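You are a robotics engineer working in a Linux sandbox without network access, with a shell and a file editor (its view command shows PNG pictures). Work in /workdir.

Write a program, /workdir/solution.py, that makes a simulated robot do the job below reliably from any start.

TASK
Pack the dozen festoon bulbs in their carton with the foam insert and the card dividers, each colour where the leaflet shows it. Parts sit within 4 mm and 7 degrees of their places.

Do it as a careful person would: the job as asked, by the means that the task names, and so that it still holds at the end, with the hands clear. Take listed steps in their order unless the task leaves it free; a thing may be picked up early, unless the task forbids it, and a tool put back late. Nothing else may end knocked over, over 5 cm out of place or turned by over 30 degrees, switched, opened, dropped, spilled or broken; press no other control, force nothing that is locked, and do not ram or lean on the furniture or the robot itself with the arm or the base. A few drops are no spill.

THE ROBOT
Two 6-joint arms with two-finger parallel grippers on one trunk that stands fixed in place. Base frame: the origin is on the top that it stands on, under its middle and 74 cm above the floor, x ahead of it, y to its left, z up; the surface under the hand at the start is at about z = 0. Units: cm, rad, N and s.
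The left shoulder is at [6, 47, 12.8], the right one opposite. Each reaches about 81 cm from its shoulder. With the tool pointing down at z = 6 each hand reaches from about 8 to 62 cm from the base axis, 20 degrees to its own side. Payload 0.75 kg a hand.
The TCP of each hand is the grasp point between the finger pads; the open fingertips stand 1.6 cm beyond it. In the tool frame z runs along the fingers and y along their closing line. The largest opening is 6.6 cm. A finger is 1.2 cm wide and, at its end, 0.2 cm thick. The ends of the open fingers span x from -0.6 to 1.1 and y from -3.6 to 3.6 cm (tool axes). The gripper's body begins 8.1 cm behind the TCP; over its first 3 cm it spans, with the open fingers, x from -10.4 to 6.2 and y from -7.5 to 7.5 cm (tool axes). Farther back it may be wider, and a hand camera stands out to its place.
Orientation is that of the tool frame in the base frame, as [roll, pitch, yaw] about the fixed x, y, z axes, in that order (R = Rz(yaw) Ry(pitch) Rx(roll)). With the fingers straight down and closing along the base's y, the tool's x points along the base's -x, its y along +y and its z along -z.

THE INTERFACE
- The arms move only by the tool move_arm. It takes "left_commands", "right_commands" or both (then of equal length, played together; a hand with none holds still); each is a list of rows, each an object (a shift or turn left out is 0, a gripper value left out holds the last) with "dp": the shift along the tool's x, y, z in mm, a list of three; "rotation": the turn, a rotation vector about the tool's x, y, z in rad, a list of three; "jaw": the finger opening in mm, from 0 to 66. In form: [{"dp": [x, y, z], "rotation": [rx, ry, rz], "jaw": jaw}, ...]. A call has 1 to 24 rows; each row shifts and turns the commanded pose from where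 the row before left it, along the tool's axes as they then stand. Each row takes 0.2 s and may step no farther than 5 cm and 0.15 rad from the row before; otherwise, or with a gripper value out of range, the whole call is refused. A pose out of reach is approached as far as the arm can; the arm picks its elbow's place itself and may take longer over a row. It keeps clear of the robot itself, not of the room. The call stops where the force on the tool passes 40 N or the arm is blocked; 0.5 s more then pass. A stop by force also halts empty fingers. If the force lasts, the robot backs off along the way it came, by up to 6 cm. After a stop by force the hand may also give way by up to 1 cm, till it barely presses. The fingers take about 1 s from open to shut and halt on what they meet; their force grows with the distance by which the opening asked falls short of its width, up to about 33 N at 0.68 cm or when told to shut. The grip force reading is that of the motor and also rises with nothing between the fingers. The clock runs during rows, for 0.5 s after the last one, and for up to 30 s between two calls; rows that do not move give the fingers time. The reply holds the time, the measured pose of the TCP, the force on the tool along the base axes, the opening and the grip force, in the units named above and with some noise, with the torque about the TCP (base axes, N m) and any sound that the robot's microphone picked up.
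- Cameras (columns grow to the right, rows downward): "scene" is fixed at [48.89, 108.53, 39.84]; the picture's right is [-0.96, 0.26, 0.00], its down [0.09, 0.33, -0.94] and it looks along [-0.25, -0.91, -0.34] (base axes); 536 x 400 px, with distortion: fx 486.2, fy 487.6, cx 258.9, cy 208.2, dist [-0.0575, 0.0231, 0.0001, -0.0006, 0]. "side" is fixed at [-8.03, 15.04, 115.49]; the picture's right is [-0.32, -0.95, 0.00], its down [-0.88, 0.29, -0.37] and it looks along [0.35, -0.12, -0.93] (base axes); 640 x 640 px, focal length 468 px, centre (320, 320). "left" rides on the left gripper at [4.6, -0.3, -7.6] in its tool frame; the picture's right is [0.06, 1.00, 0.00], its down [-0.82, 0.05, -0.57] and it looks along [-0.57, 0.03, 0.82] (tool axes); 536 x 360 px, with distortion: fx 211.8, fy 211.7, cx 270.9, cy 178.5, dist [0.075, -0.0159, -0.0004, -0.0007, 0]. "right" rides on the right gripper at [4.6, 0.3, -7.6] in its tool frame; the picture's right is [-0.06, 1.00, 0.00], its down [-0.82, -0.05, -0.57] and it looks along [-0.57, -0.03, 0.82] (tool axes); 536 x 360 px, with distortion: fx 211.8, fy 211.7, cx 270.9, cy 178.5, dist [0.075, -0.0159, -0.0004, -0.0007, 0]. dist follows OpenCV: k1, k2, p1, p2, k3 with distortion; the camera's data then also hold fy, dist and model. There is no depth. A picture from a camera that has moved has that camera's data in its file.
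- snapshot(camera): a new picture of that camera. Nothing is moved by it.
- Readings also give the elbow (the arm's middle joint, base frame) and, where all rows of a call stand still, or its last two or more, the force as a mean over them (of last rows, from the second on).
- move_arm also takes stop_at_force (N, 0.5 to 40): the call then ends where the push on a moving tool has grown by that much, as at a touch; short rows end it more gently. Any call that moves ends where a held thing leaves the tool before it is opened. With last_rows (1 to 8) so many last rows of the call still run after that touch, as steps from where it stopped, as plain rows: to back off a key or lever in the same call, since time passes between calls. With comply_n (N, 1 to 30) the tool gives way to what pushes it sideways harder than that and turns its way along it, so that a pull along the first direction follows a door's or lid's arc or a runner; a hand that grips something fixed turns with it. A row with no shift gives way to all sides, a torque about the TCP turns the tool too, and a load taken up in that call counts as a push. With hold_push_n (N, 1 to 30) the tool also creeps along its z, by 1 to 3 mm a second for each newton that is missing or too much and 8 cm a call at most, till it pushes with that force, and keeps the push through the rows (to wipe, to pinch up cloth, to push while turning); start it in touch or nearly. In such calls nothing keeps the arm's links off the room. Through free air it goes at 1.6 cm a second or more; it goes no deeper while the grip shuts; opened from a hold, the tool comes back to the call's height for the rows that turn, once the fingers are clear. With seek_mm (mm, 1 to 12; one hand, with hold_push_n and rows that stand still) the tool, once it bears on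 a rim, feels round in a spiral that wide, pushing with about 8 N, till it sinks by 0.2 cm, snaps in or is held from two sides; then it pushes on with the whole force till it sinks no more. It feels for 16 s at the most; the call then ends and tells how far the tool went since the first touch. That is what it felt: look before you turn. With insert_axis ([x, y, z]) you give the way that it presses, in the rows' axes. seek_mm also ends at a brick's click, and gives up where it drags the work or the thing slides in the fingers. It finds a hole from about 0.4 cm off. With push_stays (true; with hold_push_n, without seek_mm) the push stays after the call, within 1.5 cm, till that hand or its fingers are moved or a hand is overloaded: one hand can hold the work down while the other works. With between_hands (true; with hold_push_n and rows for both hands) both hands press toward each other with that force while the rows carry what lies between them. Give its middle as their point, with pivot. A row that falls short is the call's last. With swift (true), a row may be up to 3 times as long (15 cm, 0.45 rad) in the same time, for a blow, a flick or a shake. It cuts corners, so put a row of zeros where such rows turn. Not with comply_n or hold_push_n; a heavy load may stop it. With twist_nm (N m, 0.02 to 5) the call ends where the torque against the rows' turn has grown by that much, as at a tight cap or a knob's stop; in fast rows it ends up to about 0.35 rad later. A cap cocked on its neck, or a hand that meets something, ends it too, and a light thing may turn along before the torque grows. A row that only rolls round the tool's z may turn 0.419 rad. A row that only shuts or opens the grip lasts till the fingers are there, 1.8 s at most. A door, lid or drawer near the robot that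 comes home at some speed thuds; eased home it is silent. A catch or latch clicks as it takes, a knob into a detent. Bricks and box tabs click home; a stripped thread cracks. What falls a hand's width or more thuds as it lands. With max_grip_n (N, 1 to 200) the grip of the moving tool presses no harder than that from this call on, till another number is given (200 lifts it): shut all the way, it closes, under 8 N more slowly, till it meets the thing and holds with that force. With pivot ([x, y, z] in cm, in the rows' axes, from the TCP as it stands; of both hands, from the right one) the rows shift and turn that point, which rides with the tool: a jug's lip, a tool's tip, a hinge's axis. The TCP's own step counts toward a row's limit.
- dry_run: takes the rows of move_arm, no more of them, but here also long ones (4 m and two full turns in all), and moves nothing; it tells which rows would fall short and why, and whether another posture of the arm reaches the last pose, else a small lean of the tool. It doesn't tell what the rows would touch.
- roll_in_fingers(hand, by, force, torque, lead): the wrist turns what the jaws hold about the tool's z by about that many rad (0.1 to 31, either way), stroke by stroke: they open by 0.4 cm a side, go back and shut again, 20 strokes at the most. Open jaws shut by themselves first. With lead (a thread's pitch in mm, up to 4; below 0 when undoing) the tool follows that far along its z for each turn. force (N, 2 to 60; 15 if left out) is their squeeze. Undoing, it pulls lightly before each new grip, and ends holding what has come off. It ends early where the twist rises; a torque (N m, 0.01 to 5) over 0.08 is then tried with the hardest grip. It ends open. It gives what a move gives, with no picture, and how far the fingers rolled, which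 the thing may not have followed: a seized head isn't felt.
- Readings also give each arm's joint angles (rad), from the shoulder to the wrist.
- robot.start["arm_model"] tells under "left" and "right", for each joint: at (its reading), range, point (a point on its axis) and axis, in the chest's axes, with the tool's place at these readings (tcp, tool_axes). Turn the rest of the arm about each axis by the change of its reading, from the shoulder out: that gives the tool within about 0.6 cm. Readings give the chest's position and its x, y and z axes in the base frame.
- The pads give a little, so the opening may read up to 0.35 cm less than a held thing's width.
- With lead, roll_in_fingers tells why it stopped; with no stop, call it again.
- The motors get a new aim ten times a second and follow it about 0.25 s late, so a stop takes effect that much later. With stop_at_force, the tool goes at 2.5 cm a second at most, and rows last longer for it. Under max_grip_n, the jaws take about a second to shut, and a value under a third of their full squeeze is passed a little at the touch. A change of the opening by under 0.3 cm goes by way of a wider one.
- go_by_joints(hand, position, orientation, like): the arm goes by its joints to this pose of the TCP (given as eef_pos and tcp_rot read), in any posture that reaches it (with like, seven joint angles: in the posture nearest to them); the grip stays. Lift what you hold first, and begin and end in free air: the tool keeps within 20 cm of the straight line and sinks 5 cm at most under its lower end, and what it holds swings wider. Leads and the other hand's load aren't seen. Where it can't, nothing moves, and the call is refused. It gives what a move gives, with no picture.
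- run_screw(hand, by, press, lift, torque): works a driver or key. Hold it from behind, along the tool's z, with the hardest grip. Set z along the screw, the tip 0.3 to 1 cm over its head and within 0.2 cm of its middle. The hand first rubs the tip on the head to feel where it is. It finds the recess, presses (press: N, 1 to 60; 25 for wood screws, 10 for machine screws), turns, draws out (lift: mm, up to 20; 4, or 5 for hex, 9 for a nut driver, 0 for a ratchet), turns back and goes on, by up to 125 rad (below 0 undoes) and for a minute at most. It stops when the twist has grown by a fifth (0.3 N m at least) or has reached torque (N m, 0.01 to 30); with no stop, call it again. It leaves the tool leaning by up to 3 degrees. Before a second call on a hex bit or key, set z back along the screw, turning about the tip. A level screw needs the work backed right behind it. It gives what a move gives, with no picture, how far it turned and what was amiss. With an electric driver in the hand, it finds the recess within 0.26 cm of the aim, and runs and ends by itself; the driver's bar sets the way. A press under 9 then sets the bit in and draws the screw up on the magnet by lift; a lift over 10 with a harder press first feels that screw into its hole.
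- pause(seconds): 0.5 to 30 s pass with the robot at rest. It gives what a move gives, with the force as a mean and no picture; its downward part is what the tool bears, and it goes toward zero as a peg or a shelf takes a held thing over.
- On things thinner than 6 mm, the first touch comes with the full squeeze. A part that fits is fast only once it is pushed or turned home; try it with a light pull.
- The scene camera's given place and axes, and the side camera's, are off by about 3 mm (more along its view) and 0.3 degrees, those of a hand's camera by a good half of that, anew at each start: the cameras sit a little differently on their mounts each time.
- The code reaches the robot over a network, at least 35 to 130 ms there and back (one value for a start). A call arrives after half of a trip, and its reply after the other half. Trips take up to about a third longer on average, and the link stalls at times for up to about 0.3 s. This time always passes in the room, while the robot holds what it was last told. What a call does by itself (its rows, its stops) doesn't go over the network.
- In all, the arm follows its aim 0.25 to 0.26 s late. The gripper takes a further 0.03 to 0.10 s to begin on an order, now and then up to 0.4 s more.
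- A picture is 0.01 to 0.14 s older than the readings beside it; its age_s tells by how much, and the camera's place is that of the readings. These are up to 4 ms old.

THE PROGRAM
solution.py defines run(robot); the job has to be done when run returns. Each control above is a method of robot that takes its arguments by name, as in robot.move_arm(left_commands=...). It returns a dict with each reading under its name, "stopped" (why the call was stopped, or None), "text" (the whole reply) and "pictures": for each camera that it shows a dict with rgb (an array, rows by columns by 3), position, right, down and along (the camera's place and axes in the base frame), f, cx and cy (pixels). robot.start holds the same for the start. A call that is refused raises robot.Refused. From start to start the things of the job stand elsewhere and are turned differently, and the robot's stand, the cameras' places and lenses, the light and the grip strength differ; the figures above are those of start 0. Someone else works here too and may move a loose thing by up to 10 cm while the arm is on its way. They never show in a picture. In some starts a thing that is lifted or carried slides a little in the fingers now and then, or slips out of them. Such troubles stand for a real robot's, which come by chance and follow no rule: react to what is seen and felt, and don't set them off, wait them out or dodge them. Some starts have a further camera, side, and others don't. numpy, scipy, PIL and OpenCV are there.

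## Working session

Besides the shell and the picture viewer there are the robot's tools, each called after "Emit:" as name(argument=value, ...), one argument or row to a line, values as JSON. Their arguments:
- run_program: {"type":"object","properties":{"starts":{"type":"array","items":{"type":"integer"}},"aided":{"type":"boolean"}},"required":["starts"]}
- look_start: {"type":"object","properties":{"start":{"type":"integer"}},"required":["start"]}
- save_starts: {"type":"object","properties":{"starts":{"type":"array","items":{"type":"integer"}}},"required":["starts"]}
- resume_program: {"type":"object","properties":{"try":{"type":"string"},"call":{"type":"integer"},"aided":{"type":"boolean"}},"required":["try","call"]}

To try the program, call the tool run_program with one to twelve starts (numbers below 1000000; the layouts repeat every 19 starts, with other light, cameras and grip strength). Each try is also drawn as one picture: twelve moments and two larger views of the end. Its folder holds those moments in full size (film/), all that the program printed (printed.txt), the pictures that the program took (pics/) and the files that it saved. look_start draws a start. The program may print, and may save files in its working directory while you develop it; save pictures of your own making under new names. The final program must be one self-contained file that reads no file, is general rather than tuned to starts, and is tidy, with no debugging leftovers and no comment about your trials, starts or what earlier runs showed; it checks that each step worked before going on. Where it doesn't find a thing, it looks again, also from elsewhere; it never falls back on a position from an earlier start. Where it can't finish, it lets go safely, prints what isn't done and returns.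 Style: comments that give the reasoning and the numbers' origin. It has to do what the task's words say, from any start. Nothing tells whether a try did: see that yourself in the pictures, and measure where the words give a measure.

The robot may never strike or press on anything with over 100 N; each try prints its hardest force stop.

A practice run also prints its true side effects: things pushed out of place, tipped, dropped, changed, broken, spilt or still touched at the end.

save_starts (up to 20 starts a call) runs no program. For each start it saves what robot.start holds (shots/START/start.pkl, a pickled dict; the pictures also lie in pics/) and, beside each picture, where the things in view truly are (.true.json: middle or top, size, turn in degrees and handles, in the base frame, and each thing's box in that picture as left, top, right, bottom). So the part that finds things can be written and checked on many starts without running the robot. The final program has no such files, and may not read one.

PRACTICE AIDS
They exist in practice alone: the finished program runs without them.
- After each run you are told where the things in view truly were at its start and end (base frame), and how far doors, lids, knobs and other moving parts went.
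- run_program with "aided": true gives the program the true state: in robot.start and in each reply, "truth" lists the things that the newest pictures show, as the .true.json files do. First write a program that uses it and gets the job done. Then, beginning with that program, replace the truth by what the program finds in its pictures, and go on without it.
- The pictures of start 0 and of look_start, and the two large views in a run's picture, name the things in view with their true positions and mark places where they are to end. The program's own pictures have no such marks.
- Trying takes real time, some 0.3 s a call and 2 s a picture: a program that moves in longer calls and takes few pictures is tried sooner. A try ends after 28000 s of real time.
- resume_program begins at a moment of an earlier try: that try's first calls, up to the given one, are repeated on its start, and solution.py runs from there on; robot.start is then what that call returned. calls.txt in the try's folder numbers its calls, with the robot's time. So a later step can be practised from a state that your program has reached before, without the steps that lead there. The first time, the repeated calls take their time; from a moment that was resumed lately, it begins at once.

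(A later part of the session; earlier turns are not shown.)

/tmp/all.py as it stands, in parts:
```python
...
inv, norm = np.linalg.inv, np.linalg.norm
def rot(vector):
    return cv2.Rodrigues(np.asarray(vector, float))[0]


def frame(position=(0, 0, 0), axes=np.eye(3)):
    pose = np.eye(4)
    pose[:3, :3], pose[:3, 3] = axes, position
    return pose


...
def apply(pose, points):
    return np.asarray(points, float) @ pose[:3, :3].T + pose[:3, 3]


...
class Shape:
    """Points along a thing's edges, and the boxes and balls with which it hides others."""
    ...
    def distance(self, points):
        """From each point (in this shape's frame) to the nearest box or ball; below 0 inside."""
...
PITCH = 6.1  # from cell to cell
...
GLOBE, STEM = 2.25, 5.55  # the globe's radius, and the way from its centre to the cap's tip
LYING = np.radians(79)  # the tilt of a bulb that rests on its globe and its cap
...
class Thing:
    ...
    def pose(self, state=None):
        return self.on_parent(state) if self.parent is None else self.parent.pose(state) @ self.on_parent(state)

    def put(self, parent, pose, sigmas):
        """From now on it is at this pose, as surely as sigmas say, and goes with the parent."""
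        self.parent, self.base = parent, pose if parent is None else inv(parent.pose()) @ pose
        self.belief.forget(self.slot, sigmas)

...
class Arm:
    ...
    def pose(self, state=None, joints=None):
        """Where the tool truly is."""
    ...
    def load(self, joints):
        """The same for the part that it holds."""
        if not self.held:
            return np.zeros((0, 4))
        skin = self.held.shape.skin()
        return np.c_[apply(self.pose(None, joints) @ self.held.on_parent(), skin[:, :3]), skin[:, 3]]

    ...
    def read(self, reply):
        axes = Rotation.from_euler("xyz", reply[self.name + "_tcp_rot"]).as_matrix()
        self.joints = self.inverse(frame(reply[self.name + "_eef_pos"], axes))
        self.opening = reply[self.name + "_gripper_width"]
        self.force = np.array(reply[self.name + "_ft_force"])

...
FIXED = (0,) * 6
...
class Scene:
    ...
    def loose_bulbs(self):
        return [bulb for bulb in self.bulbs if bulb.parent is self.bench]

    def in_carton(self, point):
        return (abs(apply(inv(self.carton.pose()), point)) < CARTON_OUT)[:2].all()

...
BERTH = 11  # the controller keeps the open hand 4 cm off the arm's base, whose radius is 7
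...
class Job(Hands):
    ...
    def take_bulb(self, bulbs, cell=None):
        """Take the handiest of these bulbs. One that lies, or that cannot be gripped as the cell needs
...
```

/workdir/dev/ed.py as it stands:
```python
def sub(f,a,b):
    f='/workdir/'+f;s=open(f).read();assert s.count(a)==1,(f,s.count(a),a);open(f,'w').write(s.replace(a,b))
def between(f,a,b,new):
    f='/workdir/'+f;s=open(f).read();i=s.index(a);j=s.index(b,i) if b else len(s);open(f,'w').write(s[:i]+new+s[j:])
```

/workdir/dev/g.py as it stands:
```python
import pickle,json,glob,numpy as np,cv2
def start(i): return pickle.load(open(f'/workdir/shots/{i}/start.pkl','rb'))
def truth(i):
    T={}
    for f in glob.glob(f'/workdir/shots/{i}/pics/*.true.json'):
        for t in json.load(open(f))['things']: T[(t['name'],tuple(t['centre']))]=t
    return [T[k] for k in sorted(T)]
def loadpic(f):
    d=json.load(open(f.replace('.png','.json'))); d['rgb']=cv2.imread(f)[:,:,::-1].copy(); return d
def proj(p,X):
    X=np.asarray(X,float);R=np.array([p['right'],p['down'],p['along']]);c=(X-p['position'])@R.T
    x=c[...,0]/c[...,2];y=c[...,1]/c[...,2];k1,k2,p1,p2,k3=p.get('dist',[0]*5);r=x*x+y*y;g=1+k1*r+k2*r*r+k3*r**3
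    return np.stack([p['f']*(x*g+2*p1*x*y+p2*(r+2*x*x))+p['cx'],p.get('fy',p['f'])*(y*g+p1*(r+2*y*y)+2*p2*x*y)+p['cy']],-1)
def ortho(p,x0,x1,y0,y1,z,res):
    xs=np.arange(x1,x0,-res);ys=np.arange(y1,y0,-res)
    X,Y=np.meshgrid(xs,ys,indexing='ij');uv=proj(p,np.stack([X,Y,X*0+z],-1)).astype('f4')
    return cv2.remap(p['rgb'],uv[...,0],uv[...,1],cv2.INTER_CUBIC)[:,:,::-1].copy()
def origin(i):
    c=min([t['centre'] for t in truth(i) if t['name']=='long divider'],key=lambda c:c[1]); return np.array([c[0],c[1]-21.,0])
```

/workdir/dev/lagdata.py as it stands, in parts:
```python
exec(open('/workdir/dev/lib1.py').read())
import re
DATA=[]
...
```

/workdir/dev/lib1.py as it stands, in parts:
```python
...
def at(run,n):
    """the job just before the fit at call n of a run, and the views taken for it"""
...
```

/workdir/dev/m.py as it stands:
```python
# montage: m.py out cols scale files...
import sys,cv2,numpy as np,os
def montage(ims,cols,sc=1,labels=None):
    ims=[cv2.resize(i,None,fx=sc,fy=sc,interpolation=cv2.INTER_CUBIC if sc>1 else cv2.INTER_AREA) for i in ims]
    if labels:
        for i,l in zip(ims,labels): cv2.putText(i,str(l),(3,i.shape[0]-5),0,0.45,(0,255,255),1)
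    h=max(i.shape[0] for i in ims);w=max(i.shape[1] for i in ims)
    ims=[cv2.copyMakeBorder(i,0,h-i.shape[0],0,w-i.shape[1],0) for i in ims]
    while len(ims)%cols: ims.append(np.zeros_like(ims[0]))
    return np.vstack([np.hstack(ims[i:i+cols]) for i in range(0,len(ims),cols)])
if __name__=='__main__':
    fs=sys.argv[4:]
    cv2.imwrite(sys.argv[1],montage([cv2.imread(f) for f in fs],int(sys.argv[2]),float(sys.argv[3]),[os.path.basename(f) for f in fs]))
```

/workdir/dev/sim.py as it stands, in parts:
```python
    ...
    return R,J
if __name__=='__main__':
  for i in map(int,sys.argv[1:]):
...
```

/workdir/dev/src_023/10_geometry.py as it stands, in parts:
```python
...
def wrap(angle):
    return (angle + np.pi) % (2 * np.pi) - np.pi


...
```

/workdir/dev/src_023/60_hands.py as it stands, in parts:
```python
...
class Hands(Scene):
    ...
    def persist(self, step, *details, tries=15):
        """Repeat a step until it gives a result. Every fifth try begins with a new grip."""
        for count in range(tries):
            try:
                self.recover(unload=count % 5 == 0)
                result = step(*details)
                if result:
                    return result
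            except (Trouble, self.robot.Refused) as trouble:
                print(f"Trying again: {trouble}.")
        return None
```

View /tmp/a.png

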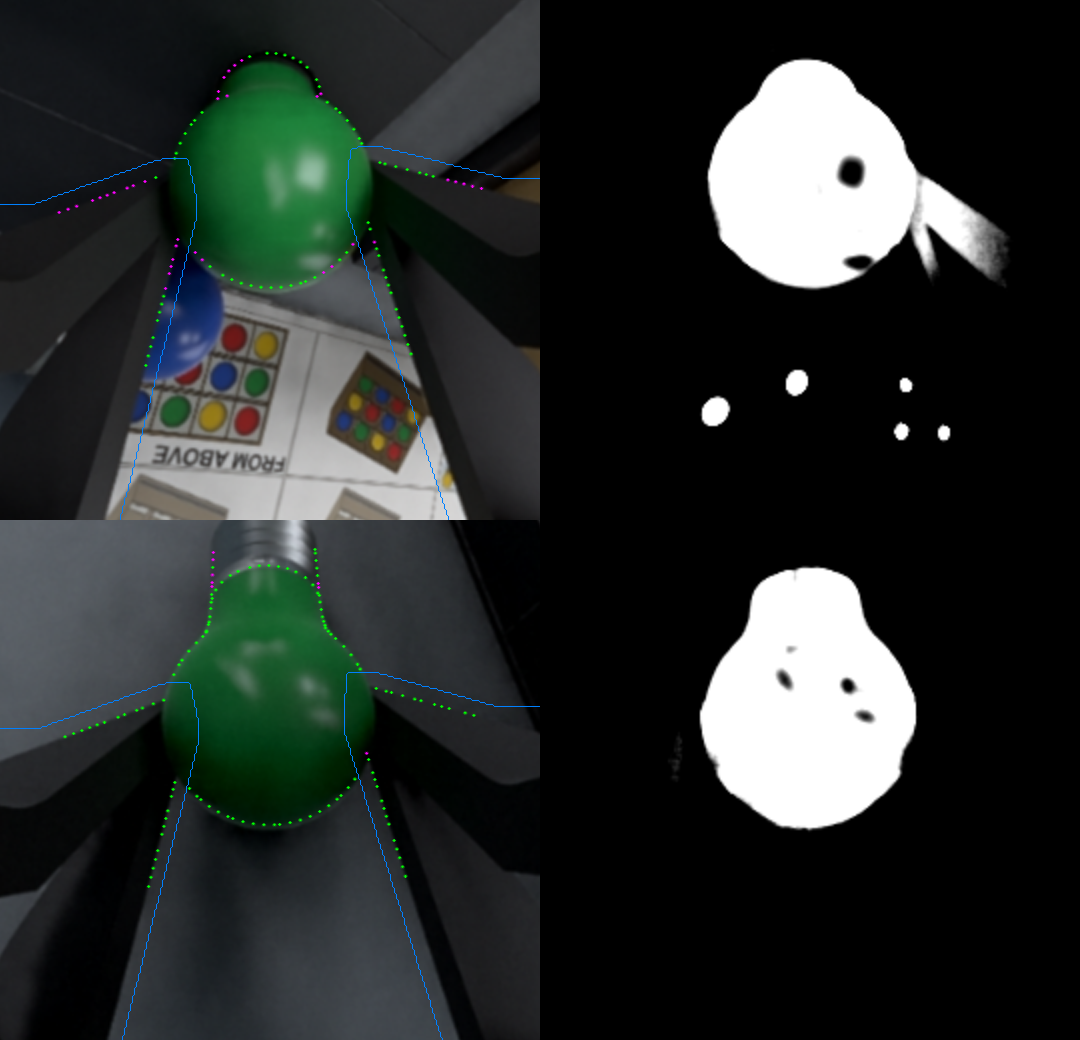

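```bash
cd /workdir; cat dev/jumps.py; for r in 014 019 020 023; do python3 dev/jumps.py $r 2>&1 | cut -c1-200 | grep -v -i "trying\|looking" | head -40; done
```

```text
# things that change place while not held
import pickle,sys,glob,re,numpy as np
for d in sorted(glob.glob(f'/workdir/runs/{sys.argv[1]}*')):
    r=pickle.load(open(d+'/rec.pkl','rb'));s=pickle.load(open(d+'/start.pkl','rb'));L=open(d+'/log.txt').read()
    modes={int(m[1]):m[2] for m in re.finditer(r'^(\d+) > (\w+)',L,re.M)};K=[(t['name'],np.array(t['centre'])) for t in s['truth']];a0=s;out=[]
    for n,(c,k,a) in enumerate(r,1):
        if 'right_eef_pos' in a: a0=a
        for t in a.get('truth',[]):
            p=np.array(t['centre'])
            if not any(nm==t['name'] and np.linalg.norm(q-p)<.5 for nm,q in K):
                near=min([np.linalg.norm(q-p) for nm,q in K if nm==t['name']]+[99]);K.append((t['name'],p))
                if min(np.linalg.norm(p-a0[h+'_eef_pos']) for h in('left','right'))>9 or a0['right_gripper_width']>5 and a0['left_gripper_width']>5:
                    if near<11: out.append(f"{n}{modes[max(m for m in modes if m<n)][:4]} {t['name'][0]}{t['centre']}t{t['tilt']} d{near:.1f}".replace(', ',','))
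    print(d[-3:],'TR',[m[1]+m[2][:9] for m in re.finditer(r'(\d+) TROUBLE in pack_\w+ the( .*)',L)],*out[:8],sep=' ')
t20 TR ['676 red bulb', '708 red bulb', '739 red bulb', '770 red bulb', '801 red bulb', '832 red bulb', '860 blue bul', '891 blue bul', '922 blue bul', '953 blue bul', '984 blue bul', '1015 blue bul',
t24 TR ['653 red bulb'] 645let_ r[43.3,-54.4,1.9]t79 d2.7 646rise r[43.8,-54.5,1.9]t79 d0.5
t27 TR ['404 red bulb', '444 red bulb', '461 red bulb', '494 red bulb', '612 blue bul', '667 blue bul', '706 red bulb', '773 red bulb', '785 red bulb', '816 red bulb', '845 right ar', '935 red bulb', 
t32 TR ['406 yellow b', '427 right ar', '518 green bu', '825 green bu', '879 green bu', '896 right ar', '896 right ar', '896 right ar'] 529let_ g[12.3,-7.0,1.9]t79 d3.2
t28 TR ['500 right ar'] 512trav s[36.2,-2.2,5.1]t0 d0.5 512trav y[42.5,0.5,4.3]t10 d0.6
t29 TR ['663 fingers ', '728 right ar', '748 blue bul', '794 right ar', '818 blue bul', '870 right ar', '882 right ar'] 741let_ b[22.1,-4.0,1.9]t79 d10.0 809let_ b[22.9,-8.8,1.9]t79 d4.9
t30 TR ['54 foam ins', '74 foam ins', '94 foam ins', '115 foam ins', '136 foam ins', '156 foam ins', '177 foam ins', '196 foam ins', '216 foam ins', '236 foam ins']
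t31 TR ['474 right ar'] 439let_ l[39.1,2.8,4.6]t0 d0.5 486trav f[36.1,0.9,8.0]t32 d2.1 486trav l[33.1,-0.9,11.2]t35 d4.1 486trav l[39.2,-1.0,11.2]t35 d4.0 486trav s[36.1,-1.3,11.5]t35 d1.8 486trav s[3
t33 TR ['513 right ar'] 37trav y[15.9,-46.3,4.1]t4 d0.6 69sink y[20.8,-46.0,1.9]t79 d5.4 525trav y[42.6,0.7,4.3]t10 d0.6
t34 TR ['506 blue bul', '517 blue bul', '789 right ar'] 7trav r[11.0,-36.4,1.9]t79 d3.7 25rise f[31.5,40.2,5.2]t0 d3.9 25rise y[16.3,-50.8,4.2]t4 d0.5 26rise f[31.5,40.2,12.1]t0 d6.9 33hold y[17.2,-51
t35 TR ['649 right ar'] 1trav b[10.0,-35.1,1.9]t79 d6.2
t36 TR [] 14trav y[17.3,-37.5,2.1]t77 d4.2 14trav b[12.9,-26.1,2.4]t71 d5.5 15trav y[18.3,-39.3,1.9]t79 d2.1 15trav b[13.5,-25.9,2.2]t84 d0.7 16trav y[19.5,-40.7,1.9]t79 d1.8 16trav b[14.3,-26.8,1.9]t
t40 TR ['953 right ar'] 509let_ b[41.8,-6.1,4.3]t0 d0.5 965trav l[32.8,3.3,4.6]t0 d0.5 965trav s[35.9,3.3,5.1]t0 d0.5 965trav r[35.8,0.6,4.3]t10 d0.6 965trav y[35.9,-5.5,4.3]t10 d0.6 965trav g[41.9,0.
t43 TR ['27 left arm', '433 green bu'] 286hold f[36.3,-1.9,2.1]t2 d0.5 703let_ r[12.2,-8.1,3.9]t1 d0.6
t46 TR ['406 right ar']
t51 TR ['656 right ar']
t38 TR ['22 foam ins'] 19trav f[43.9,53.2,1.3]t0 d5.5
t49 TR ['487 green bu', '511 green bu', '535 green bu', '573 blue bul', '730 yellow b', '750 yellow b', '775 yellow b', '800 yellow b'] 905let_ l[33.9,2.8,4.6]t0 d0.5
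t50 TR [] 175sink f[35.9,3.1,1.6]t0 d0.5
t52 TR [] 28trav y[15.9,-46.4,4.2]t4 d0.5 53sink y[21.8,-46.2,3.0]t88 d6.0 54sink y[20.3,-46.1,1.9]t79 d1.9
t53 TR [] 7trav r[13.3,-36.3,1.9]t79 d3.3 21trav y[16.3,-50.8,4.2]t4 d0.5 25rise f[31.8,39.9,5.3]t0 d4.0 26rise f[31.7,40.1,12.2]t0 d6.9 28trav f[36.4,-7.2,11.7]t4 d4.4 35hold f[35.9,-6.9,10.4]t4 d0.5
t54 TR [] 1trav b[15.5,-37.0,1.9]t79 d3.3
t55 TR ['523 blue bul', '747 red bulb', '768 fingers ', '778 red bulb', '790 red bulb', '802 red bulb', '810 red bulb', '818 red bulb', '826 red bulb', '838 red bulb', '850 red bulb', '858 red bulb', 
t56 TR ['202 right ar', '214 short di', '226 short di', '238 short di', '273 short di', '301 short di', '338 short di', '346 fingers ', '358 fingers ', '368 fingers ', '378 fingers ', '388 fingers ', 
t59 TR []
t62 TR ['396 yellow b']
t65 TR [] 28rise f[35.9,42.3,5.1]t0 d3.8 29rise f[35.9,42.3,12.1]t0 d7.0 451let_ l[33.2,-6.8,4.6]t0 d0.5
t70 TR ['375 red bulb']
t77 TR []
t79 TR []
t80 TR ['425 blue bul', '670 blue bul']
t82 TR ['145 long div', '378 yellow b', '436 blue bul', '504 green bu']
t83 TR []
t84 TR [] 654sink s[35.8,-7.3,5.1]t0 d0.5
t85 TR ['613 yellow b'] 611trav y[23.7,-48.4,1.9]t79 d9.9
t86 TR ['573 yellow b'] 571trav y[55.2,-39.3,1.9]t79 d9.8 572trav y[55.3,-40.8,1.9]t79 d1.5
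t87 TR ['374 green bu'] 484let_ l[27.9,2.8,4.6]t0 d0.5 484let_ s[31.0,2.8,5.1]t2 d0.5
t91 TR [] 6trav r[14.6,-36.3,1.9]t79 d3.7 21trav y[19.8,-49.4,1.9]t79 d4.6 21trav g[30.0,-53.6,1.9]t79 d5.6 23rise f[31.8,40.1,5.4]t1 d4.1
t93 TR [] 13trav y[18.6,-38.9,1.9]t79 d5.3 13trav b[16.2,-26.6,1.9]t79 d5.9
t94 TR ['656 red bulb'] 570let_ s[36.1,3.9,5.1]t0 d0.5
```

```bash
cd /workdir; cat src/00_head.py src/10_geometry.py src/30_parts.py src/55_ways.py
```

```text
"""Pack twelve festoon bulbs: foam insert, long dividers, short dividers, then the bulbs."""

import bisect
import contextlib
import functools
import itertools
from collections import Counter, namedtuple

import cv2
import numpy as np
from scipy.sparse.csgraph import dijkstra
from scipy.spatial.distance import cdist
from scipy.spatial.transform import Rotation


# ---------------------------------------------------------------------------
# Geometry. Poses are 4 x 4 matrices; lengths are in cm, angles in rad.
# ---------------------------------------------------------------------------

X, Y, Z = np.eye(3)
inv, norm = np.linalg.inv, np.linalg.norm


def rot(vector):
    return cv2.Rodrigues(np.asarray(vector, float))[0]


def frame(position=(0, 0, 0), axes=np.eye(3)):
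    pose = np.eye(4)
    pose[:3, :3], pose[:3, 3] = axes, position
    return pose


def small_move(six):
    """The pose made by a shift and a rotation vector."""
    return frame(six[:3], rot(six[3:]))


def six_of(pose):
    return np.r_[pose[:3, 3], Rotation.from_matrix(pose[:3, :3]).as_rotvec()]


def apply(pose, points):
    return np.asarray(points, float) @ pose[:3, :3].T + pose[:3, 3]


def raised(pose, height):
    return frame(Z * height) @ pose


def unit(vectors):
    return vectors / np.maximum(norm(vectors, axis=-1, keepdims=True), 1e-9)


def wrap(angle):
    return (angle + np.pi) % (2 * np.pi) - np.pi


def angle_between(a, b):
    return float(np.arccos(np.clip(unit(a) @ unit(b), -1, 1)))


def turn_onto(a, b):
    """The smallest rotation that lays direction a on direction b."""
    return rot(unit(np.cross(a, b)) * angle_between(a, b))


# ---------------------------------------------------------------------------
# The parts, measured from calibrated pictures
# ---------------------------------------------------------------------------

PITCH = 6.1  # from cell to cell
FOAM = np.array([12.1, 9.05, 2.5])  # half length, half width, height
HOLE_RADIUS, GROOVE_DEPTH = 1.43, 1.0
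LONG, SHORT = np.array([12.1, 0.15, 5.4]), np.array([9.05, 0.15, 4.4])  # as FOAM
CARDS = [LONG, LONG, SHORT, SHORT, SHORT]
GLOBE, STEM = 2.25, 5.55  # the globe's radius, and the way from its centre to the cap's tip
LYING = np.radians(79)  # the tilt of a bulb that rests on its globe and its cap

# The bench's frame: origin on the table under the carton's middle, x away from the robot.
CARTON_OUT, CARTON_IN = np.array([9.58, 12.63, 0]), np.array([9.24, 12.29, 0])
FLOOR, RIM = 0.4, 8.6
RACK_Y, RACK_FLOOR = 18.0 + 3.6 * np.arange(5), 0.8
TRAY_HOLES = [np.array([x, y, 0.4]) for x in (-8.7, -1.9, 4.9, 11.7) for y in (-22.8, -30.0, -37.2)]
TRAY_TOP = 2.85
WALL_AHEAD, WALL_RIGHT = 38.5, -61.5
LEAFLET = np.array([29.7, 21.0, 0])  # height and half width of an A3 sheet; it leans back by 30 degrees
CHART, CHART_PITCH = np.array([4.45, -13.4, 0]), 2.17  # the dots of its panel "from above"

# The hand, in the tool's frame.
PAD_X, TIP_Z = 0.27, 1.6  # the middle of a finger's end
OPEN = 6.6


def carton_shape():
    shape = Shape()
    shape.rectangle(-CARTON_OUT, CARTON_OUT, RIM, CARD)
    shape.rectangle(-CARTON_IN, CARTON_IN, RIM, CARD, hole=True)
    for a, b in itertools.product((-1, 1), repeat=2):
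        corner = CARTON_OUT * [a, b, 0]
        shape.line(corner + 2.5 * Z, corner + RIM * Z, a * X, b * Y, CARD)  # a nest hides its foot
    for wall in (X, Y):
        inner = CARTON_IN * wall - CARTON_OUT * (1 - wall)
        shape.box(inner, CARTON_OUT + RIM * Z)
        shape.box(-CARTON_OUT, RIM * Z - inner)
    return shape


def tray_shape():
    shape = Shape()
    for hole in TRAY_HOLES:
        shape.hole(np.r_[hole[:2], TRAY_TOP], 1.37)
    shape.box([-12.1, -40.8, 0], [15.1, -19.2, TRAY_TOP])
    return shape


def furniture_shape():
    """Table, walls and the dividers' rack."""
    shape = Shape()
    shape.box([-50, -100, -9], [99, 150, 0])
    shape.box([WALL_AHEAD, -100, 0], [99, 150, 200])
    shape.box([-50, -100, 0], [99, WALL_RIGHT, 55])
    shape.box([-7.5, 16.5, 0], [7.5, 34, 2.6])
    return shape


def robot_base_shape(shoulders):
    """The arms' feet, and the mast that leans back from the base frame's origin."""
    shape = Shape()
    for shoulder in shoulders:
        foot = shoulder * [1, 1, 0]
        shape.box(foot - [10.2, 10.2, 0], foot + [10.2, 10.2, 0.4])
        shape.box(foot - [19, 5, 0], foot + [0, 5, 7])
        shape.balls += [(foot + 3 * Z, 7.0), (foot + 7 * Z, 7.0), (shoulder, 5.5)]
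    shape.balls += [(3 * Z, 5.8), (8 * Z, 4.5)] + [(np.array([-0.25, 0, 1]) * z, 3.5) for z in range(12, 60, 4)]
    return shape


def leaflet_shape():
    """Origin: the middle of its lower edge; x up the page, z out of it."""
    shape = Shape()
    shape.rectangle(-LEAFLET * Y, LEAFLET, 0, BRIGHT)
    for back in (3, 8, 13):  # the wedge that it lies on
        shape.box(-LEAFLET * Y - back * Z, LEAFLET - 1.7 * (back - 3) * X)
    return shape


def foam_shape():
    shape = Shape()
    shape.rectangle(-FOAM, FOAM, FOAM[2], BRIGHT)
    for a, b in itertools.product((-1.5, -0.5, 0.5, 1.5), (-1, 0, 1)):
        shape.hole(np.array([a * PITCH, b * PITCH, FOAM[2]]), HOLE_RADIUS)
    shape.box(FOAM * [-1, -1, 0], FOAM)
    shape.feet = FOAM * list(itertools.product((-1, 1), (-1, 1), [0]))
    shape.thickness = PITCH - 2 * HOLE_RADIUS  # it is held by two neighbouring holes
    return shape


def card_shape(size):
    """Origin: the middle of the lower edge. Long cards have slots above, short ones below."""
    shape = Shape()
    slots = np.array([-1, 0, 1] if size is LONG else [-0.5, 0.5]) * PITCH
    for a, b in itertools.product((-1, 1), repeat=2):
        shape.line(size * [a, b, 0], size * [a, b, 1], a * X, b * Y, CARD)
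    for b in (-1, 1):
        shape.line(size * [-1, b, 1], size * [1, b, 1], Z, b * Y, CARD)
        shape.line(size * [-1, b, 0], size * [1, b, 0], b * Y, -Z, CARD)
    x, z = shape.edges[:, 0], shape.edges[:, 2]
    mouth = (abs(x[:, None] - slots).min(1) < 0.8) & np.isclose(z, size[2] if size is LONG else 0)
    shape.edges = shape.edges[~mouth]
    shape.box(size * [-1, -1, 0], size)
    shape.feet, shape.thickness = size * [X, -X], 2 * size[1]
    return shape


class BulbShape(Shape):
    """Origin: the globe's centre, with the cap towards -z."""

    # Distances from the globe's centre, and the radii there.
    NECK = np.array([[1.2, 1.6, 2.0, 2.5, 3.1, 4.9], [1.9, 1.66, 1.47, 1.37, 1.33, 1.3]])
    GLASS_ENDS = 3.1

    def __init__(self, colour):
        super().__init__()
        self.colour, self.feet, self.thickness = colour, [-STEM * Z], 2 * GLOBE
        self.balls = [(0 * Z, GLOBE - 0.03), (-2.6 * Z, 1.26), (-4.3 * Z, 1.26)]

    def seen_from(self, eye):
        shape = self.as_cover()
        turn = np.arange(120) * np.pi / 60
        ring, share = np.c_[np.cos(turn), np.sin(turn), 0 * turn], min(GLOBE / norm(eye), 0.9)
        normals = ring @ turn_onto(Z, eye).T * np.sqrt(1 - share ** 2) + unit(eye) * share
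        rays = unit(GLOBE * normals - eye)
        # Where the neck lies behind the globe's rim there is no edge to see.
        clear = np.min([norm(np.cross(-way * Z - eye, rays), axis=1) - radius
                        for way, radius in self.NECK.T[2:5]], axis=0) > 0.15
        shape.add(GLOBE * normals[clear], -rays[clear], normals[clear], self.colour, 0.12)
        shape.add(1.33 * ring - self.GLASS_ENDS * Z, ring, -Z, self.colour, 0.07)
        way = np.arange(1.5, 4.8, 0.12)
        radius = np.interp(way, *self.NECK)
        slope = -np.gradient(radius, way)
        cosine = (radius + slope * (eye[2] + way)) / max(norm(eye[:2]), 1e-6)
        way, radius, slope, cosine = np.array([way, radius, slope, cosine])[:, abs(cosine) < 0.9]
        for side in (-1, 1):
            turn = np.arctan2(eye[1], eye[0]) + side * np.arccos(cosine)
            out = np.c_[np.cos(turn), np.sin(turn)]
            points = np.c_[out * radius[:, None], -way]
            look = np.where(way < self.GLASS_ENDS, self.colour, METAL)
            shape.add(points, unit(eye - points), unit(np.c_[out, -slope]), look, 0.12)
        return shape


class FingerShape(Shape):
    """An arm's fingers as its own camera sees them."""

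    def __init__(self, arm):
        super().__init__()
        self.arm = arm

    def corners(self, side):
        """The root of the pad's far edge, three corners of the end, and the ridge on the back."""
        corners = [[-1.70, 0.415, -2.5], [-0.23, 0.01, TIP_Z], [0.76, 0.01, TIP_Z],
                   [0.76, 0.21, TIP_Z], [1.405, 1.53, -1.5]]
        return (corners + Y * self.arm.opening / 2) * [1, side, 1]

    def seen_from(self, eye):
        shape = Shape()
        for side in (-1, 1):
            root, far, near, back, ridge = self.corners(side)
            for a, b, outward in ((far, root, -side * Y), (far, near, -side * Y), (back, ridge, Z)):
                other = unit(np.cross(b - a, eye - a))
                face = unit(np.cross(other, b - a))
                shape.line(a + 0.06 * (b - a), b - 0.06 * (b - a), face, other * np.sign(other @ outward), DARK)
        return shape

    def as_cover(self):
        """To other cameras it is the whole arm that hides things."""
        cover, balls = Shape(), self.arm.balls(self.arm.joints)
        balls = balls[balls[:, 3] > 0]
        cover.balls = list(zip(apply(inv(self.arm.pose()), balls[:, :3]), balls[:, 3]))
        return cover

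    def blot_out(self, view, pose):
        """Mark where the fingers, and the rail behind them, cover the picture."""
        for side in (-1, 1):
            root, far, near, back, ridge = view.project(apply(pose, self.corners(side)))
            outline = [far + 9 * (root - far), far, near, back, ridge, ridge + [side * 600, 0], ridge + [side * 600, 900]]
            cv2.fillPoly(view.free, [np.int32(outline)], 0)
        view.free = cv2.erode(view.free, np.ones((11, 11), np.uint8))


@functools.lru_cache(None)
def hand_balls(opening):
    """Centres and radii of balls that fill the hand. The finger ends, which have to go between
    the dividers, are traced along their four ridges by balls without size."""
    balls = [[-8.7, 0, -11.6, 3.1], [-5, 0, -12, 2], [5.2, 0, -8.6, 1.3]]  # both camera housings
    balls += [[0, 0, z, 3.7] for z in (-13, -16.5, -20)]
    for side in (-1, 1):
        half = opening / 2
        balls += [[0, side * y, -9.3, 2.6] for y in (1.8, 5.3)]  # the rail
        balls += [[x, side * (half + 1.4), z, 1.4] for x, z in ((-1.3, -3.8), (1.8, -3.8), (-0.7, -6.2), (1.1, -6.2))]
        balls += [[PAD_X, side * (half + 0.9), -1.7, 0.7]]
        for back, way in itertools.product(np.arange(0, 4.3, 0.25), (-1, 1)):
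            balls.append([PAD_X + way * (0.5 + 0.38 * back), side * (half + 0.1 * back), TIP_Z - back, 0])
            balls.append([PAD_X + way * (0.5 + 0.25 * back), side * (half + 0.21 + 0.43 * back), TIP_Z - back, 0])
    return np.array(balls)

    # Room to move

    def clearance(self, arm, spare=(), stops=(), floor=-np.inf):
        """A function that gives, for joints and an opening, the least gap between the arm, with
        what it holds, and everything but the spared things. The other arm counts where it is and
        at its coming stops."""
        others = [(thing.shape, inv(thing.pose())) for thing in self.things if thing not in (*spare, arm.held)]
        partner = np.vstack([arm.other.balls(joints) for joints in (arm.other.joints, *stops)])

        def gap(joints, opening=None):
            balls = np.r_[arm.balls(joints, opening), arm.load(joints)]
            room = np.min([shape.distance(apply(back, balls[:, :3])) for shape, back in others], axis=0) - balls[:, 3]
            # The upper arm strays only a third as far from its way as the hand does.
            gaps = [3 * room[:5].min(), room[5:].min(), (balls[:, 2] - balls[:, 3]).min() - floor]
            pairs = [(balls[13:], balls[:5])] + [(balls, partner)] * (arm.other not in spare)
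            return min(gaps + [(cdist(a[:, :3], b[:, :3]) - a[:, 3:] - b[:, 3]).min() - 1.5 for a, b in pairs])

        return gap

    def travel(self, arm, pose):
        """Take the tool to a pose by the shortest way that keeps clear of everything, and above
        the bulbs' height, since someone may have moved one."""
        gap, ends = self.clearance(arm, floor=STEM + GLOBE), [arm.joints, arm.solve(pose)]
        if self.clearance(arm)(ends[1]) < 0 or not arm.allows(ends[1], 0.3):
            raise Trouble(f"the {arm.name} arm has no room where it is to go")
        tight = [(arm.pose(None, joints)[:3, 3], gap(joints)) for joints in ends]
        nodes = list(ends)
        for joints, pull, height in itertools.product(np.linspace(*ends, 5), (0, 0.4, 1), (0, 5, 11, 18)):
            drawn_in = joints + pull * (arm.home - joints) * [0, 1, 1, 1, 1, 0]
            nodes += [arm.inverse(raised(arm.forward(drawn_in)[0], height))]
        nodes += [np.r_[swing[0], arm.home[1:5], joints[5]] for joints in ends for swing in (joints, arm.home)]
        nodes = np.array(ends + [joints for joints in nodes[2:] if arm.allows(joints)])

        @functools.lru_cache(None)
        def free(a, b):
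            # 2.5 cm of room, except close to an end that has less.
            for joints in np.linspace(nodes[a], nodes[b], int(abs(nodes[b] - nodes[a]).max() / 0.03) + 3)[1:]:
                place = arm.pose(None, joints)[:3, 3]
                if gap(joints) < min(2.5, *(least - 0.3 + 0.2 * norm(place - end) for end, least in tight)):
                    return False
            return True

        lengths = cdist(nodes, nodes, w=[1, 1, 1, 0.3, 0.3, 0.1]) + 0.1
        while True:
            previous, route = dijkstra(lengths, indices=0, return_predecessors=True)[1], [1]
            if previous[1] < 0:
                raise Trouble(f"the {arm.name} arm finds no free way")
            while route[0]:
                route.insert(0, previous[route[0]])
            blocked = next((leg for leg in zip(route, route[1:]) if not free(*leg)), None)
            if not blocked:
                break
            lengths[blocked] = np.inf
        for node in route[1:]:
            arm.swing(nodes[node])

    def viewpoints(self, arm, target, options, stops=()):
        """The free poses from which the hand's camera sees the target past its fingers.
        An option is a heading, a lean and a distance."""
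        gap = self.clearance(arm, stops=stops, floor=STEM + GLOBE)
        for heading, lean, distance in options:
            axes = tool_axes(heading, lean)
            pose = frame(target - axes @ (arm.mount[:3, 3] + distance * rot(-0.22 * Y) @ Z), axes)
            joints = arm.solve(pose)
            if arm.allows(joints) and gap(joints) > 3:
                yield pose

    def look_at(self, arm, target, options):
        """Go to the first of these viewpoints that is free, if there is one."""
        for pose in itertools.islice(self.viewpoints(arm, target, options), 1):
            self.travel(arm, pose)
```

```bash
cd /workdir/dev; cat > t44.py <<'E'
from lib1 import *
import re
for d in sorted(glob.glob('/workdir/runs/0[12][0349]_start*')):
    if not os.path.exists(d+'/log.txt') or d.split('/')[-1][:3] not in ('019','020','023'): continue
    L=open(d+'/log.txt').read();r=pickle.load(open(d+'/rec.pkl','rb'));s=pickle.load(open(d+'/start.pkl','rb'))
    lo=[t for t in s['truth'] if t['name'].startswith('long')];o=np.array([lo[0]['centre'][0],min(t['centre'][1] for t in lo)-18,0])
    for m in list(re.finditer(r'(\d+) TROUBLE in pack_bulb (the (\w+) bulb is not where|there is no room to grip the (\w+))',L))[:2]:
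        n=int(m[1]);c=m[3] or m[4]
        def T(k): return [(tuple((np.array(t['centre'])-o).round(1).tolist()),t['tilt']) for t in r[k][2].get('truth',[]) if t['name'].startswith(c)]
        before={p for k in range(n-6) for p in T(k)}|{(tuple((np.array(t['centre'])-o).round(1).tolist()),t['tilt']) for t in s['truth']}
        new=[p for k in range(n-6,n+12) for p in T(k) if p not in before]
        e=[a['right_eef_pos'] for _,_,a in r[:n] if 'right_eef_pos' in a][-1]
        print(d[-11:],n,c,'hand',(e-o).round(0),'new',list(dict.fromkeys(new))[:3])
E
sed -i 's/^import re$/import re,os/' t44.py; OMP_NUM_THREADS=1 python3 t44.py
```

```text
019_start29 748 blue hand [-25.  -9.  16.] new [((-13.8, -2.0, 1.9), 79)]
019_start29 818 blue hand [-27.  -9.  16.] new []
019_start34 506 blue hand [ 14. -47.  10.] new [((4.4, -43.7, 1.9), 79)]
019_start34 517 blue hand [  9. -37.  16.] new []
019_start43 433 green hand [ 25. -33.   9.] new []
020_start49 573 blue hand [ 28. -39.  10.] new [((22.5, -48.8, 1.9), 79)]
020_start53 761 red hand [-20.  -6.  16.] new [((-21.0, -4.0, 1.9), 79)]
020_start53 890 green hand [-19.  -5.  15.] new [((-20.8, -3.1, 3.9), 0), ((-20.9, -3.2, 7.6), 1), ((-21.0, -3.2, 14.5), 1)]
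020_start55 523 blue hand [ 14. -10.  10.] new []
020_start55 747 red hand [-10. -43.  15.] new []
023_start80 425 blue hand [  9. -25.  16.] new [((21.6, -28.3, 3.9), 0)]
023_start80 670 blue hand [ 12. -18.  16.] new []
023_start82 436 blue hand [  9. -38.  17.] new []
023_start85 613 yellow hand [ -4. -46.  10.] new [((-12.3, -46.4, 1.9), 79)]
023_start86 573 yellow hand [ 25. -31.  10.] new [((19.2, -37.3, 1.9), 79), ((19.3, -38.8, 1.9), 79)]
023_start86 623 yellow hand [ 23. -33.  11.] new []
023_start87 374 green hand [ 20. -26.  10.] new []
023_start94 656 red hand [-15.  -2.  10.] new [((-20.7, 9.9, 1.9), 79)]
```

```bash
cd /workdir/dev; cat > mc.py <<'E'
from lib1 import *
import re,os
class Found(Exception): pass
def mk(run,n):
    J,V=at(run,n)
    J.robot.dry_run=lambda **k:{'text':''}
    for a in J.arms: a.accepts=(lambda a:lambda stops:min(map(a.berth,stops[1:4]))>BERTH)(a)
    J.watch=lambda *a:None
    def take(arm,bulb,grip,opening,*a): raise Found(arm.name,opening,round(J.site.pose()[2,2],1))
    J.take=take;J.tried=[]
    return J
def room(J,b,pose):
    P=apply(pose,[[0,0,0],[0,0,-2.6],[0,0,-4.3]]);r=np.array([2.25,1.35,1.3])
    out=[]
    for t in J.things:
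        if t is b: continue
        sh=t.shape
        if t is J.bench: sh=Shape();sh.boxes=t.shape.boxes[1:]
        if t is J.feet: sh=Shape();sh.boxes=t.shape.boxes[1::2];sh.balls=t.shape.balls
        out.append((sh.distance(apply(inv(t.pose()),P))-r).min())
    return -9 if J.in_carton(P[0]) else min(out)
def lying(centre,yaw): return frame(np.r_[centre[:2],GLOBE],rot(Z*yaw)@rot(Y*LYING))
def test(J,b,pose):
    old=b.pose();th=list(J.things);b.put(J.bench,pose,FIXED);t=time.time()
    try: J.take_bulb([b],[0.5*PITCH,0,0])
    except Found as f: r=f.args
    except Trouble: r=None
    J.things=th;b.put(J.bench,old,FIXED);J.tried=[];b.shape.thickness=2*GLOBE
    return r,round(time.time()-t,1)
if __name__=='__main__':
  rng=np.random.default_rng(int(sys.argv[1]));cases=[]
  for it in range(int(sys.argv[2])):
    d=rng.choice(sorted(glob.glob('/workdir/runs/023_start*')));run=d.split('/')[-1]
    ns=sorted(int(f.split('/st')[-1][:-2]) for f in glob.glob(d+'/st*.z'));n=int(rng.choice([n for n in ns if n>300]))
    J=mk(run,n);B=J.loose_bulbs()
    if any(a.held for a in J.arms) or not B: continue
    k=rng.integers(len(B));b=B[k]
    for _ in range(60):
        p=b.pose()[:3,3]+rot(Z*rng.uniform(0,6.3))@X*rng.uniform(5,10);p[2]=STEM
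        yaw=rng.uniform(0,6.3);pose=lying(p+rot(Z*yaw)@X*rng.uniform(3,5.5),yaw)
        if room(J,b,frame(p))>.3 and room(J,b,frame(p-3*Z))>0 and room(J,b,pose)>0: break
    else: continue
    r=test(J,b,pose);cases.append((run,n,k,pose,r));pickle.dump(cases,open(f'/tmp/mc{sys.argv[1]}.pkl','wb'))
    print(run,n,k,apply(inv(J.bench.pose()),pose[:3,3])[:2].round(1),round(np.degrees(yaw)),'room',round(room(J,b,pose),1),r,flush=True)
E
export OMP_NUM_THREADS=1; timeout 200 python3 mc.py 0 25
```

```text
023_start93 618 2 [  4.7 -52. ] 294 room 6.1 (('right', 5.5, np.float64(0.2)), 31.1)
023_start82 537 4 [-24.3 -22.9] 338 room 2.7 (('right', 5.5, np.float64(1.0)), 11.4)
023_start87 304 4 [ 19.1 -39.5] 153 room 1.8 (('right', 5.5, np.float64(1.0)), 14.1)
023_start83 501 6 [ 17.4 -34.8] 235 room 0.2 (('right', 5.5, np.float64(1.0)), 14.8)
023_start93 371 6 [ 19.5 -44.9] 206 room 3.8 (('right', 5.5, np.float64(1.0)), 13.8)
023_start86 545 2 [-17.3 -39.5] 33 room 1.8 (('right', 5.5, np.float64(1.0)), 13.8)
023_start93 439 8 [-19.4 -11.4] 132 room 3.1 (('right', 5.5, np.float64(1.0)), 13.5)
023_start87 538 3 [-18.6 -13.5] 359 room 6.0 (('right', 5.5, np.float64(1.0)), 14.2)
023_start77 481 5 [-18.8 -14.7] 203 room 4.0 (('right', 5.5, np.float64(1.0)), 10.3)
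023_start80 391 9 [-21.2 -49.7] 202 room 1.2 (('right', 3.5, np.float64(0.2)), 15.4)
023_start91 640 2 [  0.3 -56. ] 300 room 3.3 (('right', 5.5, np.float64(0.2)), 29.1)
```

```bash
cd /workdir; python3 - <<'E'
exec(open('dev/ed.py').read())
sub('src/60_hands.py','''            except (Trouble, self.robot.Refused) as trouble:
''','''            except (Trouble, self.robot.Refused, ValueError, cv2.error) as trouble:  # the last two: nothing to fit on
''')
E
cat dev/build.sh; dev/build.sh final; python3 - <<'E'
import ast,re,collections
s=open('/workdir/solution.py').read();t=ast.parse(s)
names=collections.Counter()
for n in ast.walk(t):
    if isinstance(n,ast.Name) and isinstance(n.ctx,ast.Load): names[n.id]+=1
    if isinstance(n,ast.Attribute) and isinstance(n.ctx,ast.Load): names[n.attr]+=1
for n in ast.walk(t):
    nm=n.name if isinstance(n,(ast.FunctionDef,ast.ClassDef)) else n.id if isinstance(n,ast.Name) and isinstance(n.ctx,ast.Store) else n.attr if isinstance(n,ast.Attribute) and isinstance(n.ctx,ast.Store) else n.arg if isinstance(n,ast.arg) else None
    if nm and not names[nm] and nm not in('_','__init__'): print('unused',nm,n.lineno)
print(max(map(len,s.splitlines())),sum(len(l)>120 for l in s.splitlines()),len(s.splitlines()))
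E
grep -n -i -E "#.*(start|trial|run |runs|earlier|tried)" solution.py; cat dev/hook.py
```

```text
#!/bin/bash
cd /workdir; cat src/*.py > solution.py; [ "$1" = final ] || cat dev/state.py dev/hook.py >> solution.py; python3 -m py_compile solution.py && wc -l solution.py
1962 solution.py
unused wrap 55
137 24 1962
1902:            for bulb in self.in_cell(cell):  # left there by an earlier try


# ===== DEV HOOK (not in the final program) =====
import time as _time, traceback as _tb, pickle as _pk, os as _os
np.set_printoptions(precision=2,suppress=True,linewidth=200)
_L=open('log.txt','w',buffering=1);_N=[0];_LAST={};_T0=_time.time()
def log(*a): print(_N[0],' '.join(' '.join(map(str,a)).split()).replace('[ ','['),file=_L)
def _draw(view,shapes,poses,sc=2):
    im=cv2.resize(view.rgb[:,:,::-1].clip(0,255).astype('u1'),None,fx=sc,fy=sc,interpolation=cv2.INTER_CUBIC)
    for k,s in enumerate(shapes):
        if not len(s.edges): continue
        P,px,n,look,ol=visible_edges(view,shapes,poses,k,5)
        if not len(P): continue
        w,su=edge_candidates(view,px,n,look,ol,6);m=(su*np.exp(-.5*(w/.7)**2)).max(1)
        for p,a in zip(px,m): cv2.circle(im,tuple((((p+.5)*sc-.5)*16).astype(int).tolist()),20,(0,255,0) if a>.12 else (255,0,255),-1,cv2.LINE_AA,4)
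    return im
_align=align
def align(sights,poses_at,mean,cov):
    r=_align(sights,poses_at,mean,cov);_LAST.setdefault('a',(sights,poses_at(r[0])));return r
def _six(T):
    s=six_of(T);s[3:]=Rotation.from_matrix(T[:3,:3]).as_euler('xyz',degrees=True);return s
_fit=Scene.fit
def _s6(T): return ' '.join('%.2f'%x for x in _six(T)[:3])+' / '+' '.join('%.1f'%x for x in _six(T)[3:])
def _f(self,views,things,*a,**k):
    _LAST.pop('a',None);rel=lambda t:inv(self.bench.pose())@t.pose()
    watch=[m.held for m in self.arms if m.held]or[x for x in [views[0].camera.parent] if x]+[t for t in things if hasattr(t.shape,'colour')][:1];b=[rel(x) for x in watch]
    if _LAST.get('n')!=_N[0]: _LAST['n']=_N[0];open(f'st{_N[0]}.z','wb').write(dump_state(self))
    r=_LAST['share']=_fit(self,views,things,*a,**k)
    log('FIT','+'.join(v.camera.name[:2] for v in views),' '.join(f'{t.name[:2]}{100*r[t]:.0f}' for t in self.things if t in r),*[f'| {x.name[:5]} {_s6(rel(x))} d{rel(x)[:3,3]-p[:3,3]} {np.degrees(norm(six_of(inv(p)@rel(x))[3:])):.1f}' for x,p in zip(watch,b)])
    if 'a' in _LAST:
        for (v,shp),p in zip(*_LAST['a']): cv2.imwrite(f'o{_N[0]:04d}_{v.camera.name}.jpg',_draw(v,shp,p),[1,85])
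    return r
Scene.fit=_f
def _trace(cls,name):
    f=getattr(cls,name)
    def g(self,*a,**k):
        log('>',name,*[x.name if hasattr(x,'name') else x for x in a if hasattr(x,'name') or isinstance(x,(int,float,str))],'t=%.0f'%(_time.time()-_T0))
        try:
            r=f(self,*a,**k)
            if name=='sink' and not r: log('BLOCKED')
            if name=='check_seat': log('SEAT',a[0].name,_s6(inv(self.site.pose())@a[0].pose()))
            return r
        except Trouble as e: log('TROUBLE in',name,e);raise
    setattr(cls,name,g)
for _n in [n for n in [*vars(Job),*vars(Hands)] if n[0]!='_' and n not in('strain','slot','proud','aim','workable','check_hold','bulb_grips','permitted','in_cell','turned_for_table','turned_for_cell','steps','persist','track') and callable(getattr(Job,n))]+['travel']: _trace(Job,_n)
_track=Job.track
def _t(self,arm,*a,**k):
    p=arm.held;b=inv(arm.pose())@p.pose();r=_track(self,arm,*a,**k);d=inv(arm.pose())@p.pose()@inv(b)
    log('TRACK' if norm(d[:3,3])<.25 and norm(six_of(d)[3:])<.04 else 'SLID',p.name,'%.2f'%_LAST['share'].get(p,0),_s6(d),'proud %.2f'%self.proud(p));return r
Job.track=_t
_steer=Arm.steer
def _s(self,pose,points,*a,**k):
    n=_N[0];r=_steer(self,pose,np.array(points),*a,**k);m=self.miss(pose,points);log('steer',_N[0]-n,'miss',m.mean(0),'max %.2f'%norm(m,axis=1).max(),'F',self.force);return r
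Arm.steer=_s
_follow=Arm.follow
def _fo(self,path,*a,**k):
    _follow(self,path,*a,**k);log('  mv',self.name,len(path),'dq',(path[-1]-self.joints)*1e3,'dp',self.forward(path[-1])[0][:3,3]-self.forward(self.joints)[0][:3,3],'F',self.force,'w',self.opening)
Arm.follow=_fo
class _Robot:
    def __init__(s,r): s.r=r;s.start=r.start;s.Refused=r.Refused;s.rec=[]
    def __getattr__(s,n):
        def f(**k):
            r=getattr(s.r,n)(**k);_N[0]+=1;s.rec.append((n,k,{a:b for a,b in r.items() if a!='pictures'}))
            ex=[l for l in r['text'].split('\n') if not l.startswith(('left','right','chest','clock','hardest','stops so'))] if n!='snapshot' else []
            if ex or r.get('stopped'): log('!!',r.get('stopped'),ex)
            if n=='move_arm' and any('jaw' in x for h in('left','right') for x in k.get(h+'_commands',[])): log('jaw',[(r[h+'_gripper_width'],r[h+'_gripper_force']) for h in('left','right') if h+'_commands' in k])
            return r
        return f
_init=Scene.__init__
def _i(self,robot): _LAST['job']=self;_init(self,robot)
Scene.__init__=_i
_run=run
NOSIDE=1
def run(robot):
    R=_Robot(robot)
    if NOSIDE: R.start=dict(R.start,pictures={k:v for k,v in R.start['pictures'].items() if k!='side'})
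    _pk.dump(dict(R.start),open('start.pkl','wb'))
    try: _run(R)
    except Exception: print(_tb.format_exc()[-900:]);log(_tb.format_exc())
    j=_LAST['job']
    for t in j.things: log('END',t.name,_six(inv(j.bench.pose())@t.pose()))
    log('bench',_six(j.bench.pose()));_pk.dump(R.rec,open('rec.pkl','wb'));print('calls',_N[0],'real %.0f s'%(_time.time()-_T0))
```

```bash
cd /workdir; python3 - <<'E'
exec(open('dev/ed.py').read())
sub('src/10_geometry.py','''def wrap(angle):
    return (angle + np.pi) % (2 * np.pi) - np.pi


''','')
sub('src/70_job.py','# left there by an earlier try','# it slipped in, or was not seen to be home')
E
dev/build.sh final; cp solution.py dev/sol_024.py; rm -rf dev/src_024; cp -r src dev/src_024
cd dev; OMP_NUM_THREADS=1 nohup nice python3 mc.py 1 450 > /tmp/mc1.txt 2>&1 &
```

```text
1958 solution.py
```

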